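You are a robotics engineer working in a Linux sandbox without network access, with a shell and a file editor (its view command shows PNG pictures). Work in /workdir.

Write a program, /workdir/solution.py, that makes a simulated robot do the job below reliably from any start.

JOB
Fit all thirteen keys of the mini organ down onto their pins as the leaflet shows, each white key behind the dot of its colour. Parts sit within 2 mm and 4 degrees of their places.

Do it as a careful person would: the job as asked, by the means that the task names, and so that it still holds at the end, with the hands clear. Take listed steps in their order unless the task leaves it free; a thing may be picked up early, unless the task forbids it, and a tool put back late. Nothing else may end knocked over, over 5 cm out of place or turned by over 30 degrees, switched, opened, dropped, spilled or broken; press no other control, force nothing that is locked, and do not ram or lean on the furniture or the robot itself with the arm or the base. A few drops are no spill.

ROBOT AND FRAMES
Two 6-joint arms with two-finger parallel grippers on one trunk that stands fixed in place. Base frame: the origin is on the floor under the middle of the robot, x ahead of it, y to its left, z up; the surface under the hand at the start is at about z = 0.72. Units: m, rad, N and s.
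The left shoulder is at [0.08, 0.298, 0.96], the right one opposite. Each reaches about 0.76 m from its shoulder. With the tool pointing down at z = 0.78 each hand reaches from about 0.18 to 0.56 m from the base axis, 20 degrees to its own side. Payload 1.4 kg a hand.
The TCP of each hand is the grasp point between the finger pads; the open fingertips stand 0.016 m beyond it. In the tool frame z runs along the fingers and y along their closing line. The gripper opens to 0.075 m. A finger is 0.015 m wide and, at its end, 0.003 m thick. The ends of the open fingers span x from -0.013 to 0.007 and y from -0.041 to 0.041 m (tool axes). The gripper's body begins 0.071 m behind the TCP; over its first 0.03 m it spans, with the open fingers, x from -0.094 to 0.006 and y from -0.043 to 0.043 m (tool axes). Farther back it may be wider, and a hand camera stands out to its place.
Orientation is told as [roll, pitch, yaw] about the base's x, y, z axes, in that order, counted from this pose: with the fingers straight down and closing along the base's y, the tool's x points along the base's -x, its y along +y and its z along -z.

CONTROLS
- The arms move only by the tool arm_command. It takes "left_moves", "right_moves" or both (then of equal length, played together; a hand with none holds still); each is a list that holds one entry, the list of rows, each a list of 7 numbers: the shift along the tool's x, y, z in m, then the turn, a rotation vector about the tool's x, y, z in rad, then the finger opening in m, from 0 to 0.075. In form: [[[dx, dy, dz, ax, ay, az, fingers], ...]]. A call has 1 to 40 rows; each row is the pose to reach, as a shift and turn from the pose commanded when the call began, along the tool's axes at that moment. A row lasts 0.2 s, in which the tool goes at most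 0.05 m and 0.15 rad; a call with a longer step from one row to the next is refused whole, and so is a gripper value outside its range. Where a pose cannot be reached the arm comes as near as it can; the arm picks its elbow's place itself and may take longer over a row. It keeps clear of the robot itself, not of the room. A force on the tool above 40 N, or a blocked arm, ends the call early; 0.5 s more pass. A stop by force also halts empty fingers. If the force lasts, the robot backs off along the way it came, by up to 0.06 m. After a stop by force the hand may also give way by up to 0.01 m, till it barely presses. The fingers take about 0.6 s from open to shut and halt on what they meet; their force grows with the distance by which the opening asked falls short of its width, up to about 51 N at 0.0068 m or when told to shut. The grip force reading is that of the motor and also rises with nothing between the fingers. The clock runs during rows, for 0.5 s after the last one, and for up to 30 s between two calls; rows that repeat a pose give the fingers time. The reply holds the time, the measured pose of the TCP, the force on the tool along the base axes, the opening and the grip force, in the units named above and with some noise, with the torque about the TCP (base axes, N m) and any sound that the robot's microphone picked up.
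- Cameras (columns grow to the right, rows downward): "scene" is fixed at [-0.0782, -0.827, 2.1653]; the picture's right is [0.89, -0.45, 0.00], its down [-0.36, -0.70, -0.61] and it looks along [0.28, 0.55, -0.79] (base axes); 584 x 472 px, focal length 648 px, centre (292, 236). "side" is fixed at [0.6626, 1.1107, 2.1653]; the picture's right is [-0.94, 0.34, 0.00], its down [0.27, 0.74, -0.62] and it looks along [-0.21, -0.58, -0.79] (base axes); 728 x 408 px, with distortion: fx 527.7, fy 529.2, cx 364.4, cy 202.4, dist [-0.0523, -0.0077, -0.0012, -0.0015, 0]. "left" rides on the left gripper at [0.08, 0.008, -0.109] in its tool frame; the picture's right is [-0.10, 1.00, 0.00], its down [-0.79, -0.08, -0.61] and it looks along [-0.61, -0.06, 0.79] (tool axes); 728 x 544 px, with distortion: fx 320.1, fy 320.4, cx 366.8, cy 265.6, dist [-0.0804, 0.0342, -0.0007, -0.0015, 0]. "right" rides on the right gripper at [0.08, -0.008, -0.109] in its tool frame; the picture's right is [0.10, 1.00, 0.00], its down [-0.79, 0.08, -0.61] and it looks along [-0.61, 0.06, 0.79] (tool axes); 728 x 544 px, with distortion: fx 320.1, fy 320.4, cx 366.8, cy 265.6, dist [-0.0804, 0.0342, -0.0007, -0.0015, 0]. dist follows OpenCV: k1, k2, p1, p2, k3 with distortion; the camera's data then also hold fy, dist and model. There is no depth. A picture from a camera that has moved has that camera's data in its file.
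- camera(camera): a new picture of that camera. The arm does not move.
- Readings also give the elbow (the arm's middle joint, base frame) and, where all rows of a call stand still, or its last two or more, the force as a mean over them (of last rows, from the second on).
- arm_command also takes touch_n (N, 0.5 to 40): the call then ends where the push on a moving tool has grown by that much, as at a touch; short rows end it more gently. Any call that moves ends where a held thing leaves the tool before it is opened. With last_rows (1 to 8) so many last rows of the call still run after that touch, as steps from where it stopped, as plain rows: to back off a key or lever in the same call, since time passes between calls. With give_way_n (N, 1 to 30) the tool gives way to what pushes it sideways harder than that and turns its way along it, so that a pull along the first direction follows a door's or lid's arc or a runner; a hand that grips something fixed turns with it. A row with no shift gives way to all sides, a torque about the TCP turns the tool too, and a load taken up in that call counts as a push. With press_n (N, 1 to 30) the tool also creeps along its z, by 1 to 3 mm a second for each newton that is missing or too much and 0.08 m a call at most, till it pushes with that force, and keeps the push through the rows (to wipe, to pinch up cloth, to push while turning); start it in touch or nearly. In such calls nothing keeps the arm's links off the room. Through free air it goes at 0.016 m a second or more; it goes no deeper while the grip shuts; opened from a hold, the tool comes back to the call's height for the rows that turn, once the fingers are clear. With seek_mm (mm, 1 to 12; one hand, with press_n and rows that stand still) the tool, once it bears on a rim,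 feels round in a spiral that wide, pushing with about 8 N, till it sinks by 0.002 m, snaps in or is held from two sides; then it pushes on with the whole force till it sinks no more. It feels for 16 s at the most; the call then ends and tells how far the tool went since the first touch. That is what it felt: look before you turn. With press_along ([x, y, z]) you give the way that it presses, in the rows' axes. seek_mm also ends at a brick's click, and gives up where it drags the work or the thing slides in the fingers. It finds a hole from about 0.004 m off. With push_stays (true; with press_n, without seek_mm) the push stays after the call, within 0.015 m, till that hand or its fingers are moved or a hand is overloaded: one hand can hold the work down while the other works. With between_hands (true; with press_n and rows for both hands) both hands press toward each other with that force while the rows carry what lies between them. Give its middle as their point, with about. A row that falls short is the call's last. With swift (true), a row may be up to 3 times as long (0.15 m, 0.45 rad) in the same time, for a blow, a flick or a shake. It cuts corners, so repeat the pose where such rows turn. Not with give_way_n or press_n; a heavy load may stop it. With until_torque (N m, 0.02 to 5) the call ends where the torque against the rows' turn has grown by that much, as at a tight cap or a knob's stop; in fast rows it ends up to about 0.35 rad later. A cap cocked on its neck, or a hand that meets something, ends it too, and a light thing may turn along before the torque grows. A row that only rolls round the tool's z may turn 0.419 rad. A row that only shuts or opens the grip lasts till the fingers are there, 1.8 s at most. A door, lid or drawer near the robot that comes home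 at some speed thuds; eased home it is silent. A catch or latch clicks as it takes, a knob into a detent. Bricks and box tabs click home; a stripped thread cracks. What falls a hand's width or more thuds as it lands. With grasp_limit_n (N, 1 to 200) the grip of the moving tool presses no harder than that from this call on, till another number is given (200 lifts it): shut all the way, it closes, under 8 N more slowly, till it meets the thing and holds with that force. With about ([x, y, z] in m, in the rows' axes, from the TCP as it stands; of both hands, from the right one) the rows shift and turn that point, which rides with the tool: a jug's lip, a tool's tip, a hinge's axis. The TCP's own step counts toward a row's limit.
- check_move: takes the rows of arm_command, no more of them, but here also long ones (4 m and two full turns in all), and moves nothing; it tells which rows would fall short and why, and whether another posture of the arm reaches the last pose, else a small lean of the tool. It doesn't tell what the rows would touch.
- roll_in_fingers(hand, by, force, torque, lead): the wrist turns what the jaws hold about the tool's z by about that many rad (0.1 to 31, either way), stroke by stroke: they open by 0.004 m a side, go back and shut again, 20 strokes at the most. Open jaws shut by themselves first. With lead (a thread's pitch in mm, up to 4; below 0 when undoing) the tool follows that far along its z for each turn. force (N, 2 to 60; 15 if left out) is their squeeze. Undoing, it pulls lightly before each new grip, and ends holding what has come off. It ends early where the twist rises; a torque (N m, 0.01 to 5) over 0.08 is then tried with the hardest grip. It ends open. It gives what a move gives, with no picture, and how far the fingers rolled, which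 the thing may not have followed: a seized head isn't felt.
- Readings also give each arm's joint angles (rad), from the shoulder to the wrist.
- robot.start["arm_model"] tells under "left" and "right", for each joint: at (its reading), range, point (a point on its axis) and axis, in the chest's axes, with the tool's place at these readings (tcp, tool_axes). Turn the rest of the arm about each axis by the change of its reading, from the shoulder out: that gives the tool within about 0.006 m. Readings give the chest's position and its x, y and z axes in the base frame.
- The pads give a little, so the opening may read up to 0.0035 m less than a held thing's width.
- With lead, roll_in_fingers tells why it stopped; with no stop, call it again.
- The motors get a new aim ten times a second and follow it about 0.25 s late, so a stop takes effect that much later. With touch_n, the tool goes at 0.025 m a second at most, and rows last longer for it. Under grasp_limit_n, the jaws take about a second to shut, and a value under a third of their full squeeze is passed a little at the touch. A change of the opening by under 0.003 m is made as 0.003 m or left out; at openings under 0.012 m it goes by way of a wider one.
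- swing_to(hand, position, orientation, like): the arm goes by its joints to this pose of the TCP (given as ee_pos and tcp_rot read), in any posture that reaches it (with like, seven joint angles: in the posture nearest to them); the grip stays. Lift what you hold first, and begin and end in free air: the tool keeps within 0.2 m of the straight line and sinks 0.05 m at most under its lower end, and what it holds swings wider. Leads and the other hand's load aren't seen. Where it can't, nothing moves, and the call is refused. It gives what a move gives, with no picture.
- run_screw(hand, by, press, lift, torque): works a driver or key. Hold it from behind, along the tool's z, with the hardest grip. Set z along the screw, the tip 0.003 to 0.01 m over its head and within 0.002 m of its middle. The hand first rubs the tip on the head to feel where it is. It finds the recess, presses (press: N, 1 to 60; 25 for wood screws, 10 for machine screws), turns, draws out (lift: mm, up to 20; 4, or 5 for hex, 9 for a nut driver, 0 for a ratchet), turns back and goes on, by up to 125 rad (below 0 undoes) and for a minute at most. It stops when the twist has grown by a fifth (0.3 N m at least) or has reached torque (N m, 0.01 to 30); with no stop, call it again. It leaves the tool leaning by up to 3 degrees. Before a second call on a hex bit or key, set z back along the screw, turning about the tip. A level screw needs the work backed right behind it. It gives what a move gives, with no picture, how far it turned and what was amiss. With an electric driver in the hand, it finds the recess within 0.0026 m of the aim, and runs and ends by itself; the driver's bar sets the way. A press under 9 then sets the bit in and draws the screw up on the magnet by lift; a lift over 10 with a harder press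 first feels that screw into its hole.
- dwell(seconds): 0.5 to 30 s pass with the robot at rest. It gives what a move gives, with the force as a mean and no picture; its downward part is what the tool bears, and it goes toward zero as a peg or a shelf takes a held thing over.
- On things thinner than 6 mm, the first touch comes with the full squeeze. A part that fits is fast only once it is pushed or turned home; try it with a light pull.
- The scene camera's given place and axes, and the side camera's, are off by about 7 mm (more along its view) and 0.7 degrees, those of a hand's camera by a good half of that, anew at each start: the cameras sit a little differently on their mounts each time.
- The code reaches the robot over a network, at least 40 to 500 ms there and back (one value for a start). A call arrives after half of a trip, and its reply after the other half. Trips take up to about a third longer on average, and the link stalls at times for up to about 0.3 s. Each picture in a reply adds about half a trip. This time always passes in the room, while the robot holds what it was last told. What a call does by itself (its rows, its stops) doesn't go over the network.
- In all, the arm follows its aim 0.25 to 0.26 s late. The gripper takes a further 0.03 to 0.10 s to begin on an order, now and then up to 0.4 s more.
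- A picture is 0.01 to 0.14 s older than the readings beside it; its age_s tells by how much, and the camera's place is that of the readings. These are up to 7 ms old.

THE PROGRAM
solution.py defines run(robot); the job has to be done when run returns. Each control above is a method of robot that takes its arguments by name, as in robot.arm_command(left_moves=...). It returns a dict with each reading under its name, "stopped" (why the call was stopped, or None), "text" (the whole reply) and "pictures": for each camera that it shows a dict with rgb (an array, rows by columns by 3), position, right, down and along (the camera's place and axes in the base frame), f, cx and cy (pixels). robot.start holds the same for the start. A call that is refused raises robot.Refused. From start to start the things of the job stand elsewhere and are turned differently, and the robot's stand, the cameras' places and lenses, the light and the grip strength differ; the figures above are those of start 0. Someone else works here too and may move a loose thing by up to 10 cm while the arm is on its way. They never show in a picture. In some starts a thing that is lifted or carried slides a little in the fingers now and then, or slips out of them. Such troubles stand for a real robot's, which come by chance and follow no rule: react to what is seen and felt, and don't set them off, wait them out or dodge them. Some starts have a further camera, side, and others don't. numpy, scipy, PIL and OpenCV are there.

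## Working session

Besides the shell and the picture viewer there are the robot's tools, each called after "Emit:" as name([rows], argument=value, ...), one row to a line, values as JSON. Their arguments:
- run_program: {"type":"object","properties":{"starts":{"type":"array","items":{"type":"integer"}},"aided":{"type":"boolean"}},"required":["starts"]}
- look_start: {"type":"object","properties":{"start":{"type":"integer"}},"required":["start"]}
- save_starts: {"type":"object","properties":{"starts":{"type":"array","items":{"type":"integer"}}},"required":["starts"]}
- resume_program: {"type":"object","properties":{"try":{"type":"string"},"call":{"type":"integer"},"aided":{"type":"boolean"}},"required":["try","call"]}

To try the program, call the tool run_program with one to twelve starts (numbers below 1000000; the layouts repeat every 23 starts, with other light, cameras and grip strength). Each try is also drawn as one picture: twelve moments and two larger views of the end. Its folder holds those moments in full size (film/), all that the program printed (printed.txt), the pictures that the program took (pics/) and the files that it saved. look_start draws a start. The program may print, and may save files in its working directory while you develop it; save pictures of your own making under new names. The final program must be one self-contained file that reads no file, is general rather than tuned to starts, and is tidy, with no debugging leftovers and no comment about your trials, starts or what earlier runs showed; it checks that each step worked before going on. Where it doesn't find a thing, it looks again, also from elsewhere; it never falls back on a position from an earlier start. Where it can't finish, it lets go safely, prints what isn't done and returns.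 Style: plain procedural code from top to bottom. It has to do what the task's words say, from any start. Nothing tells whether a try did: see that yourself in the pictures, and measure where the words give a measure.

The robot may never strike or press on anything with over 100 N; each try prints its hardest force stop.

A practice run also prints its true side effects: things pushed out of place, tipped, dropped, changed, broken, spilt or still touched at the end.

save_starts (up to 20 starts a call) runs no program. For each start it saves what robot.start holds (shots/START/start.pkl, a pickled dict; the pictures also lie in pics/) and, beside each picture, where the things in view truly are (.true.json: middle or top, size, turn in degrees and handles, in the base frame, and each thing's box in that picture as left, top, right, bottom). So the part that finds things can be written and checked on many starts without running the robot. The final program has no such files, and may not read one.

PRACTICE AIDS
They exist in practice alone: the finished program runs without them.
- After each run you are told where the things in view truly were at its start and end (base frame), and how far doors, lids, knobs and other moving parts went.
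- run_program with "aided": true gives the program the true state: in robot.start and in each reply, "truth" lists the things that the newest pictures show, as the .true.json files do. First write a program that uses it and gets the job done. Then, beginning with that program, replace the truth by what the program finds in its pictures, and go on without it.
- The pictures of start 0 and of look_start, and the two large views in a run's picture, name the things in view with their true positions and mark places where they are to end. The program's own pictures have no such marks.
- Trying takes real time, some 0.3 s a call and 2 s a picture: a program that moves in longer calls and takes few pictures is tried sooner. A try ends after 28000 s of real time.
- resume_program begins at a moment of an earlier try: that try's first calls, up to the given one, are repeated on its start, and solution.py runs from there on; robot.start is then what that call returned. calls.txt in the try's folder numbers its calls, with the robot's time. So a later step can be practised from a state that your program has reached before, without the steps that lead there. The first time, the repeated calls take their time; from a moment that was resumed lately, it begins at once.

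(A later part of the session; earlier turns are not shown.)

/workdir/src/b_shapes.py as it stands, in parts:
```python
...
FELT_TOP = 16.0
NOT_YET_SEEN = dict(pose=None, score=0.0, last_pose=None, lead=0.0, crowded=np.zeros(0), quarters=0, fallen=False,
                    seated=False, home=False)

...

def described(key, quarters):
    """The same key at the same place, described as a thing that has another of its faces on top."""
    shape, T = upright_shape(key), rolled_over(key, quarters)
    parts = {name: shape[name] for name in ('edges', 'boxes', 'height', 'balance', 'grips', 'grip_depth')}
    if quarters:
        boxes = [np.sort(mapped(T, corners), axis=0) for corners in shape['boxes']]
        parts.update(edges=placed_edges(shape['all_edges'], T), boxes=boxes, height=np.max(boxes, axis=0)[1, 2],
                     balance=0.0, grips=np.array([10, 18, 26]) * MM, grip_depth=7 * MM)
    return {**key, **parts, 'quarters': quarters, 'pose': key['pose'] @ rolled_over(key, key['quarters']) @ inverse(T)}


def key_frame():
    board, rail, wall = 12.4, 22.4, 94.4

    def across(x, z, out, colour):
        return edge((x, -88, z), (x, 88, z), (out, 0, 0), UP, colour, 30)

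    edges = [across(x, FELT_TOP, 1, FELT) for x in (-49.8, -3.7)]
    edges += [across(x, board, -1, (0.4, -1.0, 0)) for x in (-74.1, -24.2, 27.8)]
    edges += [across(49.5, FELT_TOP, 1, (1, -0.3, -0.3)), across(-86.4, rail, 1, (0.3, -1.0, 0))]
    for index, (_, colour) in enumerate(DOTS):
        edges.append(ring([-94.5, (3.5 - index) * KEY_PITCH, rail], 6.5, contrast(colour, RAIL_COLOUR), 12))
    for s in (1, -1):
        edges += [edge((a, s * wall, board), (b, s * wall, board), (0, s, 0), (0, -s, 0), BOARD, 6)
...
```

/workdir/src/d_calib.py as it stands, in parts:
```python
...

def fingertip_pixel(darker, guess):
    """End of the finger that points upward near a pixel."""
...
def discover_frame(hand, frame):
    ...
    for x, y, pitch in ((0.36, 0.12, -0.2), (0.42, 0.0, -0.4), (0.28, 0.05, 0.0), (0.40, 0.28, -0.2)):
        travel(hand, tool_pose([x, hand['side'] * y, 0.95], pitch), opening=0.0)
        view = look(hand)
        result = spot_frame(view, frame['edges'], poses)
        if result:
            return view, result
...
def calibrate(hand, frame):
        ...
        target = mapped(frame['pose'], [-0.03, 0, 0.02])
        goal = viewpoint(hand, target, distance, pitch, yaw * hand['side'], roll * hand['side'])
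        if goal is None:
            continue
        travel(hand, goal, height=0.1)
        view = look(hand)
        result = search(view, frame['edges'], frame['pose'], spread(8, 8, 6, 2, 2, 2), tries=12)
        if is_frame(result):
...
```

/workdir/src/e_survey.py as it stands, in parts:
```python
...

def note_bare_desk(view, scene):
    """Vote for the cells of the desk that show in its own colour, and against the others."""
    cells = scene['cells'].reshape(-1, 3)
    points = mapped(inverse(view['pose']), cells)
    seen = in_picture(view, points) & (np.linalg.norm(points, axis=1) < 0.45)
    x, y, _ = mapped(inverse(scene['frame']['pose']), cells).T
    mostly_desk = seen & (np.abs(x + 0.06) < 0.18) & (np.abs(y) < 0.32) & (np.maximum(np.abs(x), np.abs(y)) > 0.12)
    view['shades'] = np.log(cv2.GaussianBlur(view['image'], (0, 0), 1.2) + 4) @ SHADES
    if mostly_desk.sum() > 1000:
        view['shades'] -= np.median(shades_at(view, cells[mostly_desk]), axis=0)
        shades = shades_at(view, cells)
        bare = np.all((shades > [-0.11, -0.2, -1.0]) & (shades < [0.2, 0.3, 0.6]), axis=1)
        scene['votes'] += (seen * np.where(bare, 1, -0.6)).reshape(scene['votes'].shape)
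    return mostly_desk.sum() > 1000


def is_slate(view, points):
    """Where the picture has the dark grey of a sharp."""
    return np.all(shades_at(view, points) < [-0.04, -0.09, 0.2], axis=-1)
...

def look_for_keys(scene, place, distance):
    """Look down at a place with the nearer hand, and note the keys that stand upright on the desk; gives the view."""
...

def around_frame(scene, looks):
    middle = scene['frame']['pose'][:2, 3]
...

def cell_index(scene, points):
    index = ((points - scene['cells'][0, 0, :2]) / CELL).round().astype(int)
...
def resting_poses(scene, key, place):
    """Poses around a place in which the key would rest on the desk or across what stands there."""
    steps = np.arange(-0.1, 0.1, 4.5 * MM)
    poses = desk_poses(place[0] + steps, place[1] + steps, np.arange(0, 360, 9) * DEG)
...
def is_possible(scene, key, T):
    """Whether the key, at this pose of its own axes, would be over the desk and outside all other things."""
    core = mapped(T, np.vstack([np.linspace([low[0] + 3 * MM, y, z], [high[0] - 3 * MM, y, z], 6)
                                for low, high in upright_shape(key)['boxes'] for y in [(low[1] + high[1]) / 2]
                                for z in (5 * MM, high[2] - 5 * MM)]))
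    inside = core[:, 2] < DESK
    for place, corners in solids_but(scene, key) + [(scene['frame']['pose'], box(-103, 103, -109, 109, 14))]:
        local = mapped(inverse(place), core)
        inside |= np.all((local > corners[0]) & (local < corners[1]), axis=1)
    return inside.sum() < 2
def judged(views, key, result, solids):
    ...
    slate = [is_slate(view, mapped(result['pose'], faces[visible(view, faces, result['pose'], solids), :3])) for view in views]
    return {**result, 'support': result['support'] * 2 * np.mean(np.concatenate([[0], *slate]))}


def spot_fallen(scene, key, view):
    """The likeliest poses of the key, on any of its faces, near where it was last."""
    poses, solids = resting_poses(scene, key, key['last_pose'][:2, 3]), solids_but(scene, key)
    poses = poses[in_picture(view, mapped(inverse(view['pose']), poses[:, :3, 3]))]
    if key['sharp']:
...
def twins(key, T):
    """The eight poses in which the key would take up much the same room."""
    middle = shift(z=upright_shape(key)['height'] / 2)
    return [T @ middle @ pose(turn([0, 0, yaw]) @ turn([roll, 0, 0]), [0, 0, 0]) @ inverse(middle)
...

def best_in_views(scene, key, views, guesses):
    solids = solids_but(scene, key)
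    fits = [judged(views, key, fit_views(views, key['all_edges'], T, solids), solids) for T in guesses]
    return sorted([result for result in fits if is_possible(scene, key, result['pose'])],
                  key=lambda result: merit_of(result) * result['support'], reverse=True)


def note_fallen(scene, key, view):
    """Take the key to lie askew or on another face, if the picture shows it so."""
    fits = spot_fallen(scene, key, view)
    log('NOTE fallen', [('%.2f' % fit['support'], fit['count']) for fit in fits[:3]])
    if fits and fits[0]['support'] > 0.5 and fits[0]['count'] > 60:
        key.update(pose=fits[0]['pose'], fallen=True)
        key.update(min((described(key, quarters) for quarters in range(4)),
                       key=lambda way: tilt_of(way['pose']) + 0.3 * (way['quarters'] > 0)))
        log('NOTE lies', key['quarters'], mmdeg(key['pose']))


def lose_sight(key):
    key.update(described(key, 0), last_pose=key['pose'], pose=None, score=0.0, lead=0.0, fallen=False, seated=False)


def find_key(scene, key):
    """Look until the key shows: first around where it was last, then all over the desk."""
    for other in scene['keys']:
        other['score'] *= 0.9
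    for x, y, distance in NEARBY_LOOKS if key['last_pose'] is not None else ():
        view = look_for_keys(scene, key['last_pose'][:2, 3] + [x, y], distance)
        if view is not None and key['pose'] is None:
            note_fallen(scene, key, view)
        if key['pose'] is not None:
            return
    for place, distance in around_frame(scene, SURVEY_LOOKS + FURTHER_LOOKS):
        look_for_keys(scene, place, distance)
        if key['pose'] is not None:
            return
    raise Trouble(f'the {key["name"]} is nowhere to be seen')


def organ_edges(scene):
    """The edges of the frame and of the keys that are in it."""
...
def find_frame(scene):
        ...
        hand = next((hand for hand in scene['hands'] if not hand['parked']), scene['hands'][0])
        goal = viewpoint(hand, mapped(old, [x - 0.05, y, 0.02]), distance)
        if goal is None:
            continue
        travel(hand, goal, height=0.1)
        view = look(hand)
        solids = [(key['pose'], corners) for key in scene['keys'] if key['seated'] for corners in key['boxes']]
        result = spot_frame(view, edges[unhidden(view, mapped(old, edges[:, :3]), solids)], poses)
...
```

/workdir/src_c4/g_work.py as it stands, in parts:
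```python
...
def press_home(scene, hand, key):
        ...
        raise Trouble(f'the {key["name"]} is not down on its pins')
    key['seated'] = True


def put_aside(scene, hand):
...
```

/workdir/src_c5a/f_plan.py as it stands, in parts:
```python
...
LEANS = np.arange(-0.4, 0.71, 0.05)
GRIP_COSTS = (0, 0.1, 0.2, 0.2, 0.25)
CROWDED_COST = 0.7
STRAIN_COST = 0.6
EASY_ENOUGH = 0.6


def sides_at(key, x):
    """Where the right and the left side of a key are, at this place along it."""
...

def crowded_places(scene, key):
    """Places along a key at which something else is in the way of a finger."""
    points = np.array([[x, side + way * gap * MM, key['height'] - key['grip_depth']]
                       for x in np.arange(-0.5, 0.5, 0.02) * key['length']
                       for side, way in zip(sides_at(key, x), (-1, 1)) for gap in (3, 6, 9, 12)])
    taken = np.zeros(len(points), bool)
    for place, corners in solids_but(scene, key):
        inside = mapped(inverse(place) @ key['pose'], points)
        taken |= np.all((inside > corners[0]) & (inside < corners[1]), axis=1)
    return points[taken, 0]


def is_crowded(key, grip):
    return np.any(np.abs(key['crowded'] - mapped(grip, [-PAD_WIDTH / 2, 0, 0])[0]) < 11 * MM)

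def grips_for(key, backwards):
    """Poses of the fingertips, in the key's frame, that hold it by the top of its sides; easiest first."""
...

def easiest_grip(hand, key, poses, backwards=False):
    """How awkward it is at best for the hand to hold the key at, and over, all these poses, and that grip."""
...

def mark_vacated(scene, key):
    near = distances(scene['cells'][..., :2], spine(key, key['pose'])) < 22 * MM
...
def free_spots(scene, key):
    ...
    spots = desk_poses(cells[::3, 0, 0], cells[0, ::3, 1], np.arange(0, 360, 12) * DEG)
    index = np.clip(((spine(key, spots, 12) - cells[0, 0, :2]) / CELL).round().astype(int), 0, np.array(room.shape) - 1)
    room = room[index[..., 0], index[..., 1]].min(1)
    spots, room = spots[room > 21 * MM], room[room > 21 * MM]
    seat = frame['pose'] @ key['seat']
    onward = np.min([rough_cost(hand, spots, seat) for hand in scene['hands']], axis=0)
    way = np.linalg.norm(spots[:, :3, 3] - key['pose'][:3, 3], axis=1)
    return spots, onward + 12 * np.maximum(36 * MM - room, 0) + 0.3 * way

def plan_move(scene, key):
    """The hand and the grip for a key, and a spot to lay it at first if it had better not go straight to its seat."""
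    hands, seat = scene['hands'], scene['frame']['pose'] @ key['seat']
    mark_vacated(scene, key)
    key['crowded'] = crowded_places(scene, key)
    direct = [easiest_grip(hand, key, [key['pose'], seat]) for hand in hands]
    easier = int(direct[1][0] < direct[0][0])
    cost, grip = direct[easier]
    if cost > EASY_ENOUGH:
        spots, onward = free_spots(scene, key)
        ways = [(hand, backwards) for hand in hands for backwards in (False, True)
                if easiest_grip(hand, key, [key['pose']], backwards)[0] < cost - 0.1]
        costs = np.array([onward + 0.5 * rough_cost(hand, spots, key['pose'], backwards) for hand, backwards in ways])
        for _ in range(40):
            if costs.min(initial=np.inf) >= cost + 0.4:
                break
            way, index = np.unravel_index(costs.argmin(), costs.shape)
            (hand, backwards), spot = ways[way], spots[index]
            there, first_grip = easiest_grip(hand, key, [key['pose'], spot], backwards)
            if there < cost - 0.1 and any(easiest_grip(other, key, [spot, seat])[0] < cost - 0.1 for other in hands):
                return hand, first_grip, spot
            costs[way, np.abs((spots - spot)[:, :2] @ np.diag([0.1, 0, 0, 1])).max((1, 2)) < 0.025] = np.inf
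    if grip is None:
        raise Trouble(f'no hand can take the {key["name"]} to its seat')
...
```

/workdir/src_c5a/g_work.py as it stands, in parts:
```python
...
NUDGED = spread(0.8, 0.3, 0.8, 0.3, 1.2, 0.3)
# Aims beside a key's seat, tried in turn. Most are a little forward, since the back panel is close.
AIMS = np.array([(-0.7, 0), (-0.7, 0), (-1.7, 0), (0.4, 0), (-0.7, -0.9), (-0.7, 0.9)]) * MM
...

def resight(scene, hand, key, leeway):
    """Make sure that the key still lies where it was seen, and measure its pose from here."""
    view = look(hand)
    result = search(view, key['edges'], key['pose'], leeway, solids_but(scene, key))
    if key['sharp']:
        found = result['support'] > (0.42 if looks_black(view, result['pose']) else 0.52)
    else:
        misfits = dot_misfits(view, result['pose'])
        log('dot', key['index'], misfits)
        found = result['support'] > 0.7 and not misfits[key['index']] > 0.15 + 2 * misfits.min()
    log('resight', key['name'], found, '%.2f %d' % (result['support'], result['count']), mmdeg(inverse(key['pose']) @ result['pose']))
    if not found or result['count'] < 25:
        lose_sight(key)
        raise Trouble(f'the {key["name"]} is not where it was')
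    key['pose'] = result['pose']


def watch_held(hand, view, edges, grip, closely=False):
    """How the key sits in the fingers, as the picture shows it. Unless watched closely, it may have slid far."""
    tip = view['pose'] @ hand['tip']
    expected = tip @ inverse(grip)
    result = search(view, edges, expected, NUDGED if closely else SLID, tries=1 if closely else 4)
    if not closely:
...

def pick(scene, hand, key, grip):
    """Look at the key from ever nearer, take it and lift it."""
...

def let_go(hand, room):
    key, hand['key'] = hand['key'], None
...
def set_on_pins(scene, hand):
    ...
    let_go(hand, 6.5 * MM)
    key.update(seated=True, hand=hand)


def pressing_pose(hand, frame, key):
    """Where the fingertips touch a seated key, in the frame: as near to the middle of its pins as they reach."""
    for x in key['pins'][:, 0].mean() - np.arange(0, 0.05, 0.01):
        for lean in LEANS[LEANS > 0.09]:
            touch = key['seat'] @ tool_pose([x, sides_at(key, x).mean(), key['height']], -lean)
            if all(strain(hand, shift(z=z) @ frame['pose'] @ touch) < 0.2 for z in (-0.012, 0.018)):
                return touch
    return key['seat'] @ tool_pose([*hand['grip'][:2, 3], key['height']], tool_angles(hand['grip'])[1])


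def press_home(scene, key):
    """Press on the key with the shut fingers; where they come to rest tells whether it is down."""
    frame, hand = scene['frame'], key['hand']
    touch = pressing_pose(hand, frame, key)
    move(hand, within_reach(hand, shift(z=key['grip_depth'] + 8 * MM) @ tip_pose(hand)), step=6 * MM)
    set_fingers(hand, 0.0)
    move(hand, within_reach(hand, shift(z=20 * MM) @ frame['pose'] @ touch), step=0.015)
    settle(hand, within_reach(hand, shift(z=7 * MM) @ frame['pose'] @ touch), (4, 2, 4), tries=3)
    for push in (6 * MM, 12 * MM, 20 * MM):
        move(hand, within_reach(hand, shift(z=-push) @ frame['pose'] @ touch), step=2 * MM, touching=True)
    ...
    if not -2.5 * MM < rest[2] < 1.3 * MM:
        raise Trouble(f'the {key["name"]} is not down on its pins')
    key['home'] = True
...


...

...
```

```bash
cd /workdir && cp -r src src_c6a && cat > e1.py <<'EOF'
from ed import *
# ---- shapes
sub(B,"quarters=0, fallen=False,\n                    seated=False, home=False)","quarters=0,\n                    seated=False, home=False)")
between(B,'def described','def key_frame','''def described(key, quarters):
    """The same key at the same place, described as a thing that has another of its faces on top."""
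    shape, T = upright_shape(key), rolled_over(key, quarters)
    parts = {name: shape[name] for name in ('edges', 'boxes', 'grips', 'grip_depth')}
    if quarters:
        parts.update(edges=placed_edges(shape['all_edges'], T), grips=np.array([13, 21, 28]) * MM, grip_depth=7 * MM,
                     boxes=[np.sort(mapped(T, corners), axis=0) for corners in shape['boxes']])
    return {**key, **parts, 'quarters': quarters, 'pose': key['pose'] @ rolled_over(key, key['quarters']) @ inverse(T)}


def section(key, x):
    """The right side, the left side and the top of a key, at a place along it."""
    x = np.clip(x, -0.49 * key['length'], 0.49 * key['length'])
    parts = np.array([corners for corners in key['boxes'] if corners[0, 0] <= x <= corners[1, 0]])
    return parts[:, 0, 1].min(), parts[:, 1, 1].max(), parts[:, 1, 2].max()


def is_fallen(key):
    """Whether a key lies other than upright on the desk."""
    return key['quarters'] > 0 or tilt_of(key['pose']) > 5 * DEG or key['pose'][2, 3] > DESK + 8 * MM


''')
# ---- survey
between(S,'def note_bare_desk','def is_slate','''def note_bare_desk(view, scene):
    """Learn the desk's colour in this view; vote for the cells that show in it, and against the others."""
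    cells = scene['cells'].reshape(-1, 3)
    points = mapped(inverse(view['pose']), cells)
    seen = in_picture(view, points) & (np.linalg.norm(points, axis=1) < 0.45)
    x, y, _ = mapped(inverse(scene['frame']['pose']), cells).T
    mostly_desk = seen & (np.abs(x + 0.06) < 0.18) & (np.abs(y) < 0.32) & (np.maximum(np.abs(x), np.abs(y)) > 0.12)
    view['shades'] = np.log(cv2.GaussianBlur(view['image'], (0, 0), 1.2) + 4) @ SHADES
    if mostly_desk.sum() < 1000:
        view['shades'] -= np.median(view['shades'], axis=(0, 1))
        return
    view['shades'] -= np.median(shades_at(view, cells[mostly_desk]), axis=0)
    shades = shades_at(view, cells)
    bare = np.all((shades > [-0.11, -0.2, -1.0]) & (shades < [0.2, 0.3, 0.6]), axis=1)
    scene['votes'] += (seen * np.where(bare, 1, -0.6)).reshape(scene['votes'].shape)


''')
between(S,'def look_for_keys','def around_frame','''def look_down(scene, place, distance):
    """A view of a place on the desk from the nearer hand, or None if that cannot get there."""
    hand = nearer_hand(scene, place)
    goal = viewpoint(hand, [*place, DESK], distance, pitch=0.15)
    view = look_from(hand, goal, opening=0.0)
    if view:
        note_bare_desk(view, scene)
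    return view


def spot_upright(scene, view):
    """Note the keys that stand upright on the desk."""
    frame, keys = scene['frame'], scene['keys']
    if view and loose(keys[:len(DOTS)]):
        spot_white_keys(view, frame, keys)
    if view and loose(keys[len(DOTS):]):
        spot_sharps(view, frame, keys)
    log('survey', ' '.join('%s%.2f' % (key['name'][:3], key['score']) for key in keys if key['pose'] is not None and not key['seated']))


''')
sub(S,"look_for_keys(scene, place, distance)","spot_upright(scene, look_down(scene, place, distance))",0)
sub(S,"def cell_index","""# ---------------------------------------------------------------- finding what has moved or fallen

def cell_index""")
sub(S,"steps = np.arange(-0.1, 0.1, 4.5 * MM)","steps = np.arange(-0.11, 0.11, 4.5 * MM)")
sub(S,"""    core = mapped(T, np.vstack([np.linspace([low[0] + 3 * MM, y, z], [high[0] - 3 * MM, y, z], 6)
                                for low, high in upright_shape(key)['boxes'] for y in [(low[1] + high[1]) / 2]
                                for z in (5 * MM, high[2] - 5 * MM)]))
    inside = core[:, 2] < DESK""","""    core = mapped(T, [(x, (low[1] + high[1]) / 2, z) for low, high in key['boxes']
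                      for x in np.linspace(low[0] + 6 * MM, high[0] - 6 * MM, 6) for z in (5 * MM, high[2] - 5 * MM)])
    inside, margin = core[:, 2] < DESK, np.array([2, 2, 0]) * MM""")
sub(S,"inside |= np.all((local > corners[0]) & (local < corners[1]), axis=1)","inside |= np.all((local > corners[0] - margin) & (local < corners[1] + margin), axis=1)")
sub(S,"Whether the key, at this pose of its own axes, would","Whether the key, at this pose, would")
sub(S,"result['support'] * 2 * np.mean","result['support'] * 1.7 * np.mean")
sub(S,'''def spot_fallen(scene, key, view):
    """The likeliest poses of the key, on any of its faces, near where it was last."""
    poses, solids = resting_poses(scene, key, key['last_pose'][:2, 3]), solids_but(scene, key)
    poses = poses[in_picture(view, mapped(inverse(view['pose']), poses[:, :3, 3]))]''','''def spot_fallen(scene, key, view, poses):
    """The likeliest ways for the key to lie, on any of its faces, near any of these poses."""
    poses, solids = poses[in_picture(view, mapped(inverse(view['pose']), poses[:, :3, 3]))], solids_but(scene, key)''')
sub(S,"shift(z=upright_shape(key)['height'] / 2)","shift(z=key['height'] / 2)")
between(S,'def best_in_views','def organ_edges','''def best_in_views(scene, key, views, guesses):
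    """The pose of the key that all the views bear out best, starting from these guesses; None if there is no good one."""
    solids = solids_but(scene, key)
    fits = [judged(views, key, fit_views(views, key['all_edges'], T, solids), solids) for T in guesses]
    log('NOTE fallen', ['%.2f/%d' % (f['support'], f['count']) for f in sorted(fits, key=lambda f: -merit_of(f) * f['support'])[:4]])
    fits = [result for result in fits if result['support'] > 0.63 and result['count'] > 90 and is_possible(scene, key, result['pose'])]
    return max(fits, key=lambda result: merit_of(result) * result['support'], default=dict(pose=None))['pose']


def note_attitude(scene, key, T):
    """Take the key to be at this pose: on its pins, upright on the desk, or fallen with some face uppermost."""
    key.update(pose=T, score=3.0)
    offset = mapped(inverse(scene['frame']['pose'] @ key['seat']) @ T, key['pins']) - key['pins']
    if np.all(np.abs(offset) < np.array([5, 4, 9]) * MM) and tilt_of(T) < 12 * DEG:
        key['seated'] = True
        return
    key.update(min((described(key, quarters) for quarters in range(4)),
                   key=lambda way: tilt_of(way['pose']) + 0.3 * (way['quarters'] > 0)))
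    log('NOTE lies', key['quarters'], key['pose'][:3, 3] * 1e3, Rotation.from_matrix(key['pose'][:3, :3]).as_euler('xyz', degrees=True))
    if not is_fallen(key):
        key['pose'] = levelled(key['pose'])


def look_closely(scene, key, place):
    """Look at a place from several sides for a key that may lie there in any attitude."""
    views = list(filter(None, [look_down(scene, place + [x, y], distance) for x, y, distance in NEARBY_LOOKS]))
    poses = resting_poses(scene, key, place)
    guesses = [T for view in views for T in spot_fallen(scene, key, view, poses)] + [scene['frame']['pose'] @ key['seat']]
    T = best_in_views(scene, key, views, guesses) if views else None
    T = None if T is None else best_in_views(scene, key, views, twins(key, T))
    if T is not None:
        return note_attitude(scene, key, T)
    for view in views:
        spot_upright(scene, view)


def lose_sight(key):
    key.update(described(key, 0), last_pose=key['pose'], pose=None, score=0.0, lead=0.0, seated=False)


def find_key(scene, key):
    """Look closely where the key was last, then all over the desk, then closely farther out; tells whether it showed."""
    for other in scene['keys']:
        other['score'] *= 0.9
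    last = scene['frame']['pose'] @ shift(-0.12) if key['last_pose'] is None else key['last_pose']
    if key['last_pose'] is not None:
        look_closely(scene, key, last[:2, 3])
    for place, distance in around_frame(scene, SURVEY_LOOKS + FURTHER_LOOKS):
        if key['pose'] is None:
            spot_upright(scene, look_down(scene, place, distance))
    for offset in ((-0.05, 0), (0, 0.13), (0, -0.13), (0.08, 0)):
        if key['pose'] is None:
            look_closely(scene, key, last[:2, 3] + offset)
    return key['pose'] is not None


''')
sub(S,"""        goal = viewpoint(hand, mapped(old, [x - 0.05, y, 0.02]), distance)
        if goal is None:
            continue
        travel(hand, goal, height=0.1)
        view = look(hand)
""","""        view = look_from(hand, viewpoint(hand, mapped(old, [x - 0.05, y, 0.02]), distance))
        if view is None:
            continue
""")
# ---- calibration
sub(D,"def fingertip_pixel",'''def look_from(hand, goal, opening=None):
    """A view from this pose, or None if there is no such pose or the arm does not get there."""
    if goal is None:
        return None
    try:
        travel(hand, goal, height=0.1, opening=opening)
    except Trouble as trouble:
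        log('TROUBLE', trouble)
        return None
    return look(hand)


def fingertip_pixel''')
sub(D,"""        travel(hand, tool_pose([x, hand['side'] * y, 0.95], pitch), opening=0.0)
        view = look(hand)
        result = spot_frame(view, frame['edges'], poses)
""","""        view = look_from(hand, tool_pose([x, hand['side'] * y, 0.95], pitch), opening=0.0)
        result = view and spot_frame(view, frame['edges'], poses)
""")
sub(D,"""        goal = viewpoint(hand, target, distance, pitch, yaw * hand['side'], roll * hand['side'])
        if goal is None:
            continue
        travel(hand, goal, height=0.1)
        view = look(hand)
""","""        view = look_from(hand, viewpoint(hand, target, distance, pitch, yaw * hand['side'], roll * hand['side']))
        if view is None:
            continue
""")
# ---- planning
sub(F,"GRIP_COSTS = (0, 0.1, 0.2, 0.2, 0.25)","GRIP_COSTS = (0, 0.25, 0.35, 0.2, 0.3)")
sub(F,"EASY_ENOUGH = 0.6\n","EASY_ENOUGH = 0.6\nMEETING_PLACE = [0.38, 0.0, 0.86]\n")
between(F,'def sides_at','def is_crowded','''def crowded_places(scene, key):
    """Places along a key at which something else is in the way of a finger."""
    points = np.array([[x, side + way * gap * MM, section(key, x)[2] - key['grip_depth']]
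                       for x in np.arange(-0.5, 0.5, 0.02) * key['length']
                       for side, way in zip(section(key, x), (-1, 1)) for gap in (3, 6, 9, 12)])
    taken = np.zeros(len(points), bool)
    for place, corners in solids_but(scene, key):
        inside = mapped(inverse(place) @ key['pose'], points)
        taken |= np.all((inside > corners[0]) & (inside < corners[1]), axis=1)
    return points[taken, 0]


''')
between(F,'def grips_for','def easiest_grip','''def is_backwards(grip):
    return bool(grip[0, 0] > 0)


def grip_at(key, x, lean, backwards):
    """Pose of the fingertips, in the key's frame, that holds it by the top of its sides."""
    right, left, top = section(key, x)
    depth = key['grip_depth'] - PAD_WIDTH * np.sin(max(-lean, 0))
    return tool_pose([x, (right + left) / 2, top - depth], -lean, np.pi * backwards)


def grips_for(key, backwards):
    """The grips to choose from, with their costs; easiest first."""
    grips = []
    for lean in LEANS:
        choices = len(key['grips']) if len(key['crowded']) else 2 if lean > 0.1 else 1
        for x, extra in zip(key['grips'][:choices], GRIP_COSTS):
            grip = grip_at(key, 2 * key['balance'] - x if backwards else x, lean, backwards)
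            grips.append((abs(lean) + extra + CROWDED_COST * is_crowded(key, grip), grip))
    return sorted(grips, key=lambda grip: grip[0])


''')
sub(F,"def mark_vacated",'''def meeting_pose(hand, backwards):
    """Where a hand holds out a key for the other to take. Each leans to its own side, so the key gains a quarter turn."""
    return pose(turn([-hand['side'] * 45 * DEG, 0, 0]) @ turn([0, 0, np.pi * backwards]), MEETING_PLACE)


def quarters_when_passed(key, hand, backwards):
    return (key['quarters'] + hand['side'] * (1 if backwards else -1)) % 4


def goals_for(scene, key):
    """Ways to go on with a key: a hand, whether it takes the key backwards, and the pose to bring it to."""
    if key['quarters'] == 0:
        return [(hand, False, scene['frame']['pose'] @ key['seat']) for hand in scene['hands']]
    return [(hand, backwards, meeting_pose(hand, backwards)) for hand in scene['hands'] for backwards in (False, True)
            if quarters_when_passed(key, hand, backwards) != 2]


def easiest_way(scene, key, T):
    """The cost, the hand and the grip with which the key would best go on from this pose."""
    ways = [(hand, *easiest_grip(hand, key, [T, goal], backwards)) for hand, backwards, goal in goals_for(scene, key)]
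    hand, cost, grip = min(ways, key=lambda way: way[1])
    return cost, hand, grip


def mark_vacated''')
sub(F,"""    index = np.clip(((spine(key, spots, 12) - cells[0, 0, :2]) / CELL).round().astype(int), 0, np.array(room.shape) - 1)
    room = room[index[..., 0], index[..., 1]].min(1)
""","""    room = room[cell_index(scene, spine(key, spots, 12))].min(1) - (8 * MM if key['sharp'] and key['quarters'] % 2 else 0)
""")
sub(F,"""    seat = frame['pose'] @ key['seat']
    onward = np.min([rough_cost(hand, spots, seat) for hand in scene['hands']], axis=0)
""","""    onward = np.min([rough_cost(hand, spots, goal, backwards) for hand, backwards, goal in goals_for(scene, key)], axis=0)
""")
between(F,'def plan_move',None,'''def plan_move(scene, key):
    """The hand and the grip for a key, and a spot to lay it at first if it had better not go straight to its goal."""
    mark_vacated(scene, key)
    key['crowded'] = crowded_places(scene, key)
    cost, *direct = easiest_way(scene, key, key['pose'])
    if cost > EASY_ENOUGH:
        spots, onward = free_spots(scene, key)
        ways = [(hand, backwards) for hand in scene['hands'] for backwards in (False, True)
                if easiest_grip(hand, key, [key['pose']], backwards)[0] < cost - 0.1]
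        costs = np.array([onward + 0.5 * rough_cost(hand, spots, key['pose'], backwards) for hand, backwards in ways])
        for _ in range(40):
            if costs.min(initial=np.inf) >= cost + 0.4:
                break
            way, index = np.unravel_index(costs.argmin(), costs.shape)
            (hand, backwards), spot = ways[way], spots[index]
            there, grip = easiest_grip(hand, key, [key['pose'], spot], backwards)
            if there < cost - 0.1 and easiest_way(scene, key, spot)[0] < cost - 0.1:
                return hand, grip, spot
            costs[way, np.abs((spots - spot)[:, :2] @ np.diag([0.1, 0, 0, 1])).max((1, 2)) < 0.025] = np.inf
    if cost == np.inf:
        raise Trouble(f'no hand can take the {key["name"]} to its seat')
    return *direct, None
''')
# ---- handling
between(G,'def resight','def watch_held','''def resight(scene, hand, key, leeway):
    """Make sure that the key still lies where it was seen, and measure its pose from here."""
    view, edges, fallen = look(hand), key['edges'], is_fallen(key)
    if fallen:
        edges, leeway = placed_edges(key['all_edges'], rolled_over(key, key['quarters'])), leeway * 0.6 + ASKEW
    result = search(view, edges, key['pose'], leeway, solids_but(scene, key))
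    if fallen:
        found = result['support'] > 0.4
    elif key['sharp']:
        found = result['support'] > (0.42 if looks_black(view, result['pose']) else 0.52)
    else:
        misfits = dot_misfits(view, result['pose'])
        log('dot', key['index'], misfits)
        found = result['support'] > 0.7 and not misfits[key['index']] > 0.15 + 2 * misfits.min()
    log('NOTE resight' if fallen else 'resight', key['name'], found, '%.2f %d' % (result['support'], result['count']), mmdeg(inverse(key['pose']) @ result['pose']))
    if not found or result['count'] < 25:
        lose_sight(key)
        raise Trouble(f'the {key["name"]} is not where it was')
    key['pose'] = result['pose']


''')
sub(G,"# Aims beside","ASKEW = spread(0, 0, 1, 2, 1.5, 0)\n# Aims beside")
between(G,'def pick','def let_go','''def width_at(key, grip):
    right, left, _ = section(key, grip[0, 3])
    return left - right


def close_on(hand, key, grip):
    """Shut the fingers on a key, if they have got round it; gives the grip that they have on it."""
    taken, width = inverse(key['pose']) @ tip_pose(hand), width_at(key, grip)
    log('at grip', mmdeg(taken @ inverse(grip)))
    if taken[2, 3] > grip[2, 3] + 2.5 * MM:
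        raise Trouble(f'the fingers do not get down beside the {key["name"]}')
    set_fingers(hand, 0.0)
    log('shut', rd(hand))
    if not -3.5 * MM < hand['gap'] - width < 2 * MM:
        set_fingers(hand, width + 12 * MM)
        return None
    return shift(taken[0, 3] - grip[0, 3], 0, taken[2, 3] - grip[2, 3]) @ grip


def pick(scene, hand, key, grip):
    """Look at the key from ever nearer, take it and lift it."""
    def over(height):
        return within_reach(hand, key['pose'] @ shift(z=height) @ grip)

    room = 6 if is_crowded(key, grip) else 10 if key['sharp'] else 14
    travel(hand, peering(hand, over(0.05)), opening=width_at(key, grip) + room * MM)
    resight(scene, hand, key, spread(5, 5, 2, 0.4, 0.4, 4))
    move(hand, peering(hand, over(key['grip_depth'] + 12 * MM)), step=0.01)
    resight(scene, hand, key, spread(2, 2, 1, 0.2, 0.2, 1.5))
    settle(hand, over(key['grip_depth'] + 3 * MM), (3, 1.8, 3))
    settle(hand, over(0), (3, 2.5, 1.2))
    grip = close_on(hand, key, grip)
    if grip is None:
        lose_sight(key)
        raise Trouble(f'the fingers missed the {key["name"]}')
    hand['key'], hand['grip'] = key, grip
    raise_to(hand, CARRY_HEIGHT + key['pose'][2, 3] - DESK)


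def hand_over(giver):
    """Pass the held key to the other hand, which takes it by its other two faces, nearer to the robot."""
    key, taker, backwards = giver['key'], giver['partner'], is_backwards(giver['grip'])
    travel(giver, meeting_pose(giver, backwards) @ giver['grip'], CARRY_HEIGHT + 0.04)
    giver['grip'] = watch_held(giver, look(giver), key['edges'], giver['grip'])
    key['pose'] = tip_pose(giver) @ inverse(giver['grip'])
    turned = described(key, quarters_when_passed(key, giver, backwards))
    lean = np.clip(-tool_angles(giver['grip'])[1], 0, 0.4)
    grip = grip_at(turned, giver['grip'][0, 3] + (45 if backwards else -45) * MM, lean, backwards)
    taker['parked'] = False
    move(taker, turned['pose'] @ shift(z=0.09) @ grip, opening=width_at(turned, grip) + 20 * MM)
    for height, leeway in ((0.04, spread(4, 4, 4, 2, 2, 2)), (0.02, spread(1.5, 1.5, 1.5, 1, 1, 1))):
        move(taker, turned['pose'] @ shift(z=height) @ grip, step=0.01)
        edges = placed_edges(key['all_edges'], rolled_over(key, turned['quarters']))
        result = search(look(taker), edges, turned['pose'], leeway)
        log('NOTE passing', '%.2f %d' % (result['support'], result['count']), mmdeg(inverse(turned['pose']) @ result['pose']))
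        turned['pose'] = result['pose']
    settle(taker, turned['pose'] @ grip, (3, 1.5, 1.5))
    grip = close_on(taker, turned, grip)
    if grip is None:
        raise Trouble(f'the {taker["name"]} hand missed the {key["name"]}')
    key.update(turned)
    giver['key'], taker['key'], taker['grip'] = None, key, grip
    set_fingers(giver, giver['gap'] + 20 * MM)
    move(giver, within_reach(giver, tip_pose(giver) @ shift(z=-0.06)), step=0.01)


''')
sub(G,"""    key.update(seated=True, hand=hand)
""","""    key['seated'] = True
    move(hand, within_reach(hand, shift(z=key['grip_depth'] + 8 * MM) @ tip_pose(hand)), step=6 * MM)
""")
between(G,'def pressing_pose','    for push in','''def pressing_pose(hand, frame, key):
    """Where the fingertips touch a seated key, in the frame: as near to the middle of its pins as they reach."""
    for x in key['pins'][:, 0].mean() - np.arange(0, 0.05, 0.01):
        for lean in LEANS[LEANS > 0.09]:
            touch = key['seat'] @ shift(z=key['grip_depth']) @ grip_at(key, x, lean, False)
            if all(strain(hand, shift(z=z) @ frame['pose'] @ touch) < 0.2 for z in (-0.012, 0.018)):
                return touch
    return touch


def press_home(scene, hand, key):
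    """Press on the key with the shut fingers; where they come to rest tells whether it is down."""
    frame = scene['frame']
    touch = pressing_pose(hand, frame, key)
    travel(hand, within_reach(hand, shift(z=20 * MM) @ frame['pose'] @ touch), height=0.055, opening=0.0)
    settle(hand, within_reach(hand, shift(z=7 * MM) @ frame['pose'] @ touch), (4, 2, 4), tries=3)
''')
sub(G,"""        raise Trouble(f'the {key["name"]} is not down on its pins')""","""        lose_sight(key)
        raise Trouble(f'the {key["name"]} is not down on its pins')""")
sub(G,"hand['grip'][0, 0] > 0)","is_backwards(hand['grip']))")
sub(G,"""                hand['key'] = None
        raise_to(hand, 0.075)
""","""                hand['key'] = None
        elif hand['opening'] == 0 and hand['gap'] > 6 * MM:
            set_fingers(hand, min(hand['gap'] + 12 * MM, 0.075))
        raise_to(hand, 0.075)
    for hand in scene['hands']:
""")
between(G,'def bring_on',None,'''def bring_on(scene, key):
    """Take the key one stage further: to a handier spot, onto another of its faces, or onto its pins and home."""
    if key['seated']:
        return press_home(scene, nearer_hand(scene, key['pose'][:2, 3]), key)
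    hand, grip, spot = plan_move(scene, key)
    log('=====', key['name'], hand['name'], 'pitch %.2f x %d' % (tool_angles(grip)[1], grip[0, 3] * 1e3), 'back' * int(grip[0, 0] > 0), '' if spot is None else ('->', spot[:2, 3], int(yaw_of(spot) / DEG)), 'NOTE crowded' * (len(key['crowded']) > 0), 'NOTE fallen' * int(is_fallen(key)))
    pick(scene, hand, key, grip)
    if spot is not None:
        lay_down(hand, spot)
    elif key['quarters']:
        hand_over(hand)
        put_aside(scene, hand['partner'])
    else:
        set_on_pins(scene, hand)
        press_home(scene, hand, key)


def fit_key(scene, key):
    """Bring one key to its seat, going back as far as it takes whenever a step fails."""
    for _ in range(16):
        try:
            free_hands(scene)
            if key['pose'] is None and not find_key(scene, key):
                break
            bring_on(scene, key)
        except Trouble as trouble:
            log('TROUBLE', trouble)
        if key['home']:
            return
    raise Trouble(f'the {key["name"]} is ' + ('nowhere to be seen' if key['pose'] is None else 'not in its place'))
''')
EOF
python3 e1.py && cat > t42.py <<'EOF'
from dv import *
for run in ('27/22','27/13'):
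  sc=state(run,62 if run=='27/22' else 63);k=sc['keys'][9];k.update(described(k,1))
  for place in ([.38,0,.86],[.36,0,.87],[.40,0,.88]):
    MEETING_PLACE[:]=place
    for h in sc['hands']:
        print(place,h['name'],np.array([strain(h,meeting_pose(h,False)@grip_at(k,.013,l,False)) for l in np.arange(-.4,.71,.1)]),np.array([max(strain(h,meeting_pose(h,False)@shift(z=z)@grip_at(k,-.032,l,False)) for z in (0,.09)) for l in np.arange(0,.41,.1)]))
EOF
python3 t42.py | head -20
```

```text
[0.38, 0, 0.86] left [0. 0. 0. 0. 0. 0. 0. 0. 0. 0. 0. 0.] [0. 0. 0. 0. 0.]
[0.38, 0, 0.86] right [0. 0. 0. 0. 0. 0. 0. 0. 0. 0. 0. 0.] [0. 0. 0. 0. 0.]
[0.36, 0, 0.87] left [0. 0. 0. 0. 0. 0. 0. 0. 0. 0. 0. 0.] [0. 0. 0. 0. 0.]
[0.36, 0, 0.87] right [0. 0. 0. 0. 0. 0. 0. 0. 0. 0. 0. 0.] [0. 0. 0. 0. 0.]
[0.4, 0, 0.88] left [inf  0.  0.  0.  0.  0.  0.  0.  0.  0.  0.  0.] [0. 0. 0. 0. 0.]
[0.4, 0, 0.88] right [inf  0.  0.  0.  0.  0.  0.  0.  0.  0.  0.  0.] [0. 0. 0. 0. 0.]
[0.38, 0, 0.86] left [0. 0. 0. 0. 0. 0. 0. 0. 0. 0. 0. 0.] [0. 0. 0. 0. 0.]
[0.38, 0, 0.86] right [0. 0. 0. 0. 0. 0. 0. 0. 0. 0. 0. 0.] [0. 0. 0. 0. 0.]
[0.36, 0, 0.87] left [0. 0. 0. 0. 0. 0. 0. 0. 0. 0. 0. 0.] [0. 0. 0. 0. 0.]
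[0.36, 0, 0.87] right [0. 0. 0. 0. 0. 0. 0. 0. 0. 0. 0. 0.] [0. 0. 0. 0. 0.]
[0.4, 0, 0.88] left [inf  0.  0.  0.  0.  0.  0.  0.  0.  0.  0.  0.] [0. 0. 0. 0. 0.]
[0.4, 0, 0.88] right [inf  0.  0.  0.  0.  0.  0.  0.  0.  0.  0.  0.] [0. 0. 0. 0. 0.]
```

```bash
cd /workdir && cat > x3.py <<'EOF'
# dev: drop keys on purpose on the way to their seats
_lower_at=lower_at;DROPPED=set();RNG=np.random.default_rng(SEED)
def lower_at(scene,hand,aim):
    key=hand['key'];i=[j for j,k in enumerate(scene['keys']) if k is key][0];n=sum(k['home'] for k in scene['keys'])
    if n in WHICH and n not in DROPPED:
        DROPPED.add(n);mode=RNG.choice(MODES)
        end=scene['frame']['pose']@shift(0,0,.04)@key['seat']@hand['grip']
        if mode=='low':
            travel(hand,within_reach(hand,end),CARRY_HEIGHT);move(hand,within_reach(hand,shift(z=-RNG.uniform(.005,.018))@end),step=.004)
        else:
            line=straight_line(hand,tip_pose(hand),end,.01);T=line[int(RNG.uniform(0,1)*len(line))].copy();T[2,3]=max(T[2,3],DESK+CARRY_HEIGHT)
            if mode=='roll': T=T@pose(turn([RNG.choice([-1,1])*RNG.uniform(.3,.7),0,0]),[0,0,0])
            move(hand,within_reach(hand,T))
        set_fingers(hand,hand['gap']+.008);move(hand,within_reach(hand,shift(z=.03)@tip_pose(hand)));set_fingers(hand,0.0)
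        raise Trouble('INJECTED drop '+mode)
    return _lower_at(scene,hand,aim)
EOF
(echo "SEED=1;WHICH=range(8,13);MODES=['way','roll','roll']"; cat x3.py) > x3a.py; ./mk.sh 027_start13 350 x3a.py; cat lg.sh
```

```text
#!/bin/bash
# ./lg.sh runno [start] : troubles only, capped
for d in /workdir/runs/$(printf %03d $1)_start${2:-*}; do echo "## $(basename $d)"
grep -e TROUBLE -e ODD -e STOP -e SEEN -e END -e Error -e 'resight.*False' -e NOTE $d/log.txt | grep -v -E 'SEEN.*0\.7(46|52)\] -(89|90|91)\.0 tilt 0' | sed -e 's/-dot key//' -e 's/  */ /g' | cut -c1-130 | head -${3:-14}
done
```

Emit:
resume_program(try="027_start13", call=350, aided=true)

```text
start 13: the program ran to its end; ended at 827 s after 85 calls; force stops 0; side effects: none; picture: runs/033_start13/film.png
truly, at the start (base frame, m): red-dot key middle [0.418, 0.205, 0.73], turned -102.0 degrees; orange-dot key middle [0.541, -0.201, 0.73], turned -91.0 degrees; yellow-dot key middle [0.568, 0.105, 0.73], turned -92.0 degrees; green-dot key middle [0.389, -0.296, 0.73], turned -91.0 degrees; blue-dot key middle [0.355, -0.228, 0.73], turned -91.0 degrees; purple-dot key middle [0.573, 0.197, 0.73], turned -76.0 degrees; pink-dot key middle [0.553, -0.312, 0.73], turned 55.0 degrees; black-dot key middle [0.379, 0.129, 0.73], turned -101.0 degrees; sharp key middle [0.352, 0.06, 0.736], turned -76.0 degrees; sharp key middle [0.316, 0.011, 0.736], turned -78.0 degrees; sharp key middle [0.314, -0.035, 0.736], turned -103.0 degrees; sharp key middle [0.319, -0.091, 0.736], turned -98.0 degrees; sharp key middle [0.307, -0.165, 0.736], turned 130.0 degrees; key frame middle [0.522, -0.05, 0.736], turned -90.0 degrees; album tin middle [0.348, 0.355, 0.728], turned -6.0 degrees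; badge box middle [0.463, 0.355, 0.728], turned 7.0 degrees
truly, at the end (base frame, m): red-dot key middle [0.506, 0.032, 0.746], turned -90.0 degrees; orange-dot key middle [0.506, 0.009, 0.746], turned -90.0 degrees; yellow-dot key middle [0.506, -0.015, 0.746], turned -90.0 degrees; green-dot key middle [0.506, -0.038, 0.746], turned -90.0 degrees; blue-dot key middle [0.506, -0.062, 0.746], turned -90.0 degrees; purple-dot key middle [0.506, -0.085, 0.746], turned -90.0 degrees; pink-dot key middle [0.506, -0.109, 0.746], turned -90.0 degrees; black-dot key middle [0.505, -0.132, 0.746], turned -90.0 degrees; sharp key middle [0.529, 0.037, 0.763], turned 88.0 degrees; sharp key middle [0.316, 0.011, 0.736], turned -78.0 degrees; sharp key middle [0.314, -0.035, 0.736], turned -103.0 degrees; sharp key middle [0.319, -0.091, 0.736], turned -98.0 degrees; sharp key middle [0.307, -0.165, 0.736], turned 130.0 degrees; album tin middle [0.348, 0.355, 0.728], turned -6.0 degrees; badge box middle [0.463, 0.355, 0.728], turned 7.0 degrees; brown mailer right inner wall middle [0.423, 0.481, 0.721], turned to 0.0 degrees (shut 90.0, open 0.0)
truly, parts that move: brown mailer right inner wall turns from 90 (shut) to 0 (open) degrees: 0 at the start, 0 to 0 on the way, 0 at the end
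Giving up: the sharp key is not in its place.
Not fitted: sharp key, sharp key, sharp key, sharp key, sharp key.
```

```bash
cd /workdir && ./lg.sh 33 13 30; python3 -c "
from dv import *
V=views('33/13');print(V)
ims=[]
for n in V[2:6]:
    v,h,sc=load('33/13',n);ims.append(show(v,scale=1)[200:,110:610])
grid(ims,cols=4)"
```

```text
## 033_start13
[354] SEEN sharp key [0.316, 0.011, 0.736] -78.0 tilt 0 prev [352. 60. 736. -76. 0.]
[354] SEEN sharp key [0.314, -0.035, 0.736] -103.0 tilt 0 prev [316. 11. 736. -78. 0.]
[354] SEEN sharp key [0.319, -0.091, 0.736] -98.0 tilt 0 prev [ 314. -35. 736. -103. 0.]
[354] SEEN sharp key [0.307, -0.165, 0.736] 130.0 tilt 0 prev [319. -91. 736. -98. 0.]
[364] TROUBLE INJECTED drop roll
[366] SEEN sharp key [0.529, 0.037, 0.763] 88.0 tilt 90 prev [ 307. -165. 736. 130. 0.]
[374] NOTE fallen ['0.68/249', '0.61/217', '0.57/182', '0.54/187']
[433] NOTE fallen ['0.70/181', '0.59/176', '0.55/174', '0.52/126']
[433] NOTE fallen ['0.73/178', '0.72/182', '0.51/176', '0.54/148']
[433] NOTE lies 3 [553.02 -11. 777.01] [-36.75 -1.35 -89.36]
[433] TROUBLE no hand can take the sharp key to its seat
[433] TROUBLE no hand can take the sharp key to its seat
[433] TROUBLE no hand can take the sharp key to its seat
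[433] TROUBLE no hand can take the sharp key to its seat
[433] TROUBLE no hand can take the sharp key to its seat
[433] TROUBLE no hand can take the sharp key to its seat
[433] TROUBLE no hand can take the sharp key to its seat
[433] TROUBLE no hand can take the sharp key to its seat
[433] TROUBLE no hand can take the sharp key to its seat
[433] TROUBLE no hand can take the sharp key to its seat
[433] TROUBLE no hand can take the sharp key to its seat
[433] TROUBLE no hand can take the sharp key to its seat
[433] TROUBLE no hand can take the sharp key to its seat
[433] TROUBLE no hand can take the sharp key to its seat
[433] TROUBLE no hand can take the sharp key to its seat
[435] END 8 seated 353s
[354, 356, 366, 368, 370, 372, 374, 377, 379, 381, 384, 386, 388, 390, 392, 394, 396, 398, 400, 404, 406, 409, 411, 413, 415, 417, 419, 421, 423, 425, 427, 429, 431, 433]
```

View /workdir/v/a.png

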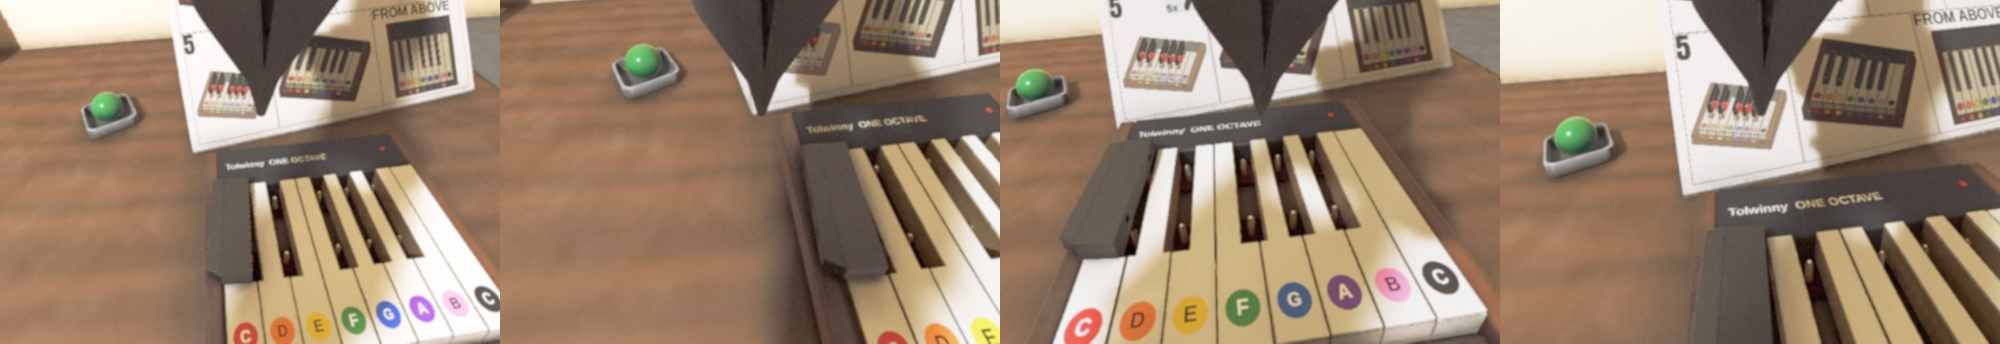

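```bash
cd /workdir && cat > t43.py <<'EOF'
from t36 import *
def case(run,ns,i,TFxy):
    L=[ref(run,n) for n in ns];sc=L[0][2];k=sc['keys'][i];V=[l[0] for l in L]
    for v in V: note_bare_desk(v,sc)
    TF[run]=TFxy;tr=truths(run,ns,k['name'],sc['frame']['pose']);return sc,k,V,tr
if __name__=='__main__':
    sc,k,V,tr=case('33/13',[366,368,370,372,374],[i for i,k in enumerate(ref('33/13',366)[2]['keys']) if k['pose'] is None][0],(.522,-.05))
    poses=resting_poses(sc,k,k['last_pose'][:2,3]);G=[T for v in V for T in spot_fallen(sc,k,v,poses)];so=solids_but(sc,k)
    fits=[fit_views(V,k['all_edges'],T,so) for T in G];J=[judged(V,k,f,so) for f in fits]
    o=np.argsort([-merit_of(j)*j['support'] for j in J])
    for j in o[:8]: print('%.2f %.2f %d'%(fits[j]['support'],J[j]['support'],J[j]['count']),is_possible(sc,k,J[j]['pose']),np.array(judge(k,J[j]['pose'],tr)),mapped(J[j]['pose'],[0,0,.016])*1e3,Rotation.from_matrix(J[j]['pose'][:3,:3]).as_euler('xyz',degrees=True))
    T=J[o[0]]['pose'];ims=[]
    for v in V:
        im=show(v,[(k['all_edges'],T,so)],scale=2);u,w=project(v,mapped(inverse(v['pose']),T[:3,3]))*2;u=int(np.clip(1456-u,160,1296));w=int(np.clip(1088-w,160,928));ims.append(im[w-160:w+160,u-160:u+160])
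    grid(ims,cols=5)
EOF
python3 t43.py | head
```

```text
0.41 0.62 237 False [80.2  11.01 89.65] [596.71  11.72 753.56] [-101.04   -4.32  -91.22]
0.43 0.62 220 True [118.93  33.46 -89.58] [581.78 -62.99 762.95] [-123.47    1.66   89.56]
0.39 0.57 223 True [ 76.08   8.39 -88.56] [592.32  10.82 758.57] [98.39  0.77 90.57]
0.36 0.48 209 True [105.54 -80.19  96.3 ] [573.87 -51.36 773.06] [ -8.93   4.09 -84.57]
0.36 0.49 197 True [ 90.5  -82.27  89.88] [570.38 -35.34 776.04] [ -7.54  -1.74 -90.98]
0.40 0.50 189 True [ 57.73 -82.96 -85.95] [568.98   9.62 777.07] [ 6.55 -2.59 93.18]
0.36 0.47 191 True [ 69.08  58.08 -90.3 ] [555.02 -18.7  777.95] [148.14   1.97  88.83]
0.36 0.55 140 True [ 72.89 -48.39 -89.52] [546.36 -24.48 786.06] [-41.61  -0.12  89.61]
```

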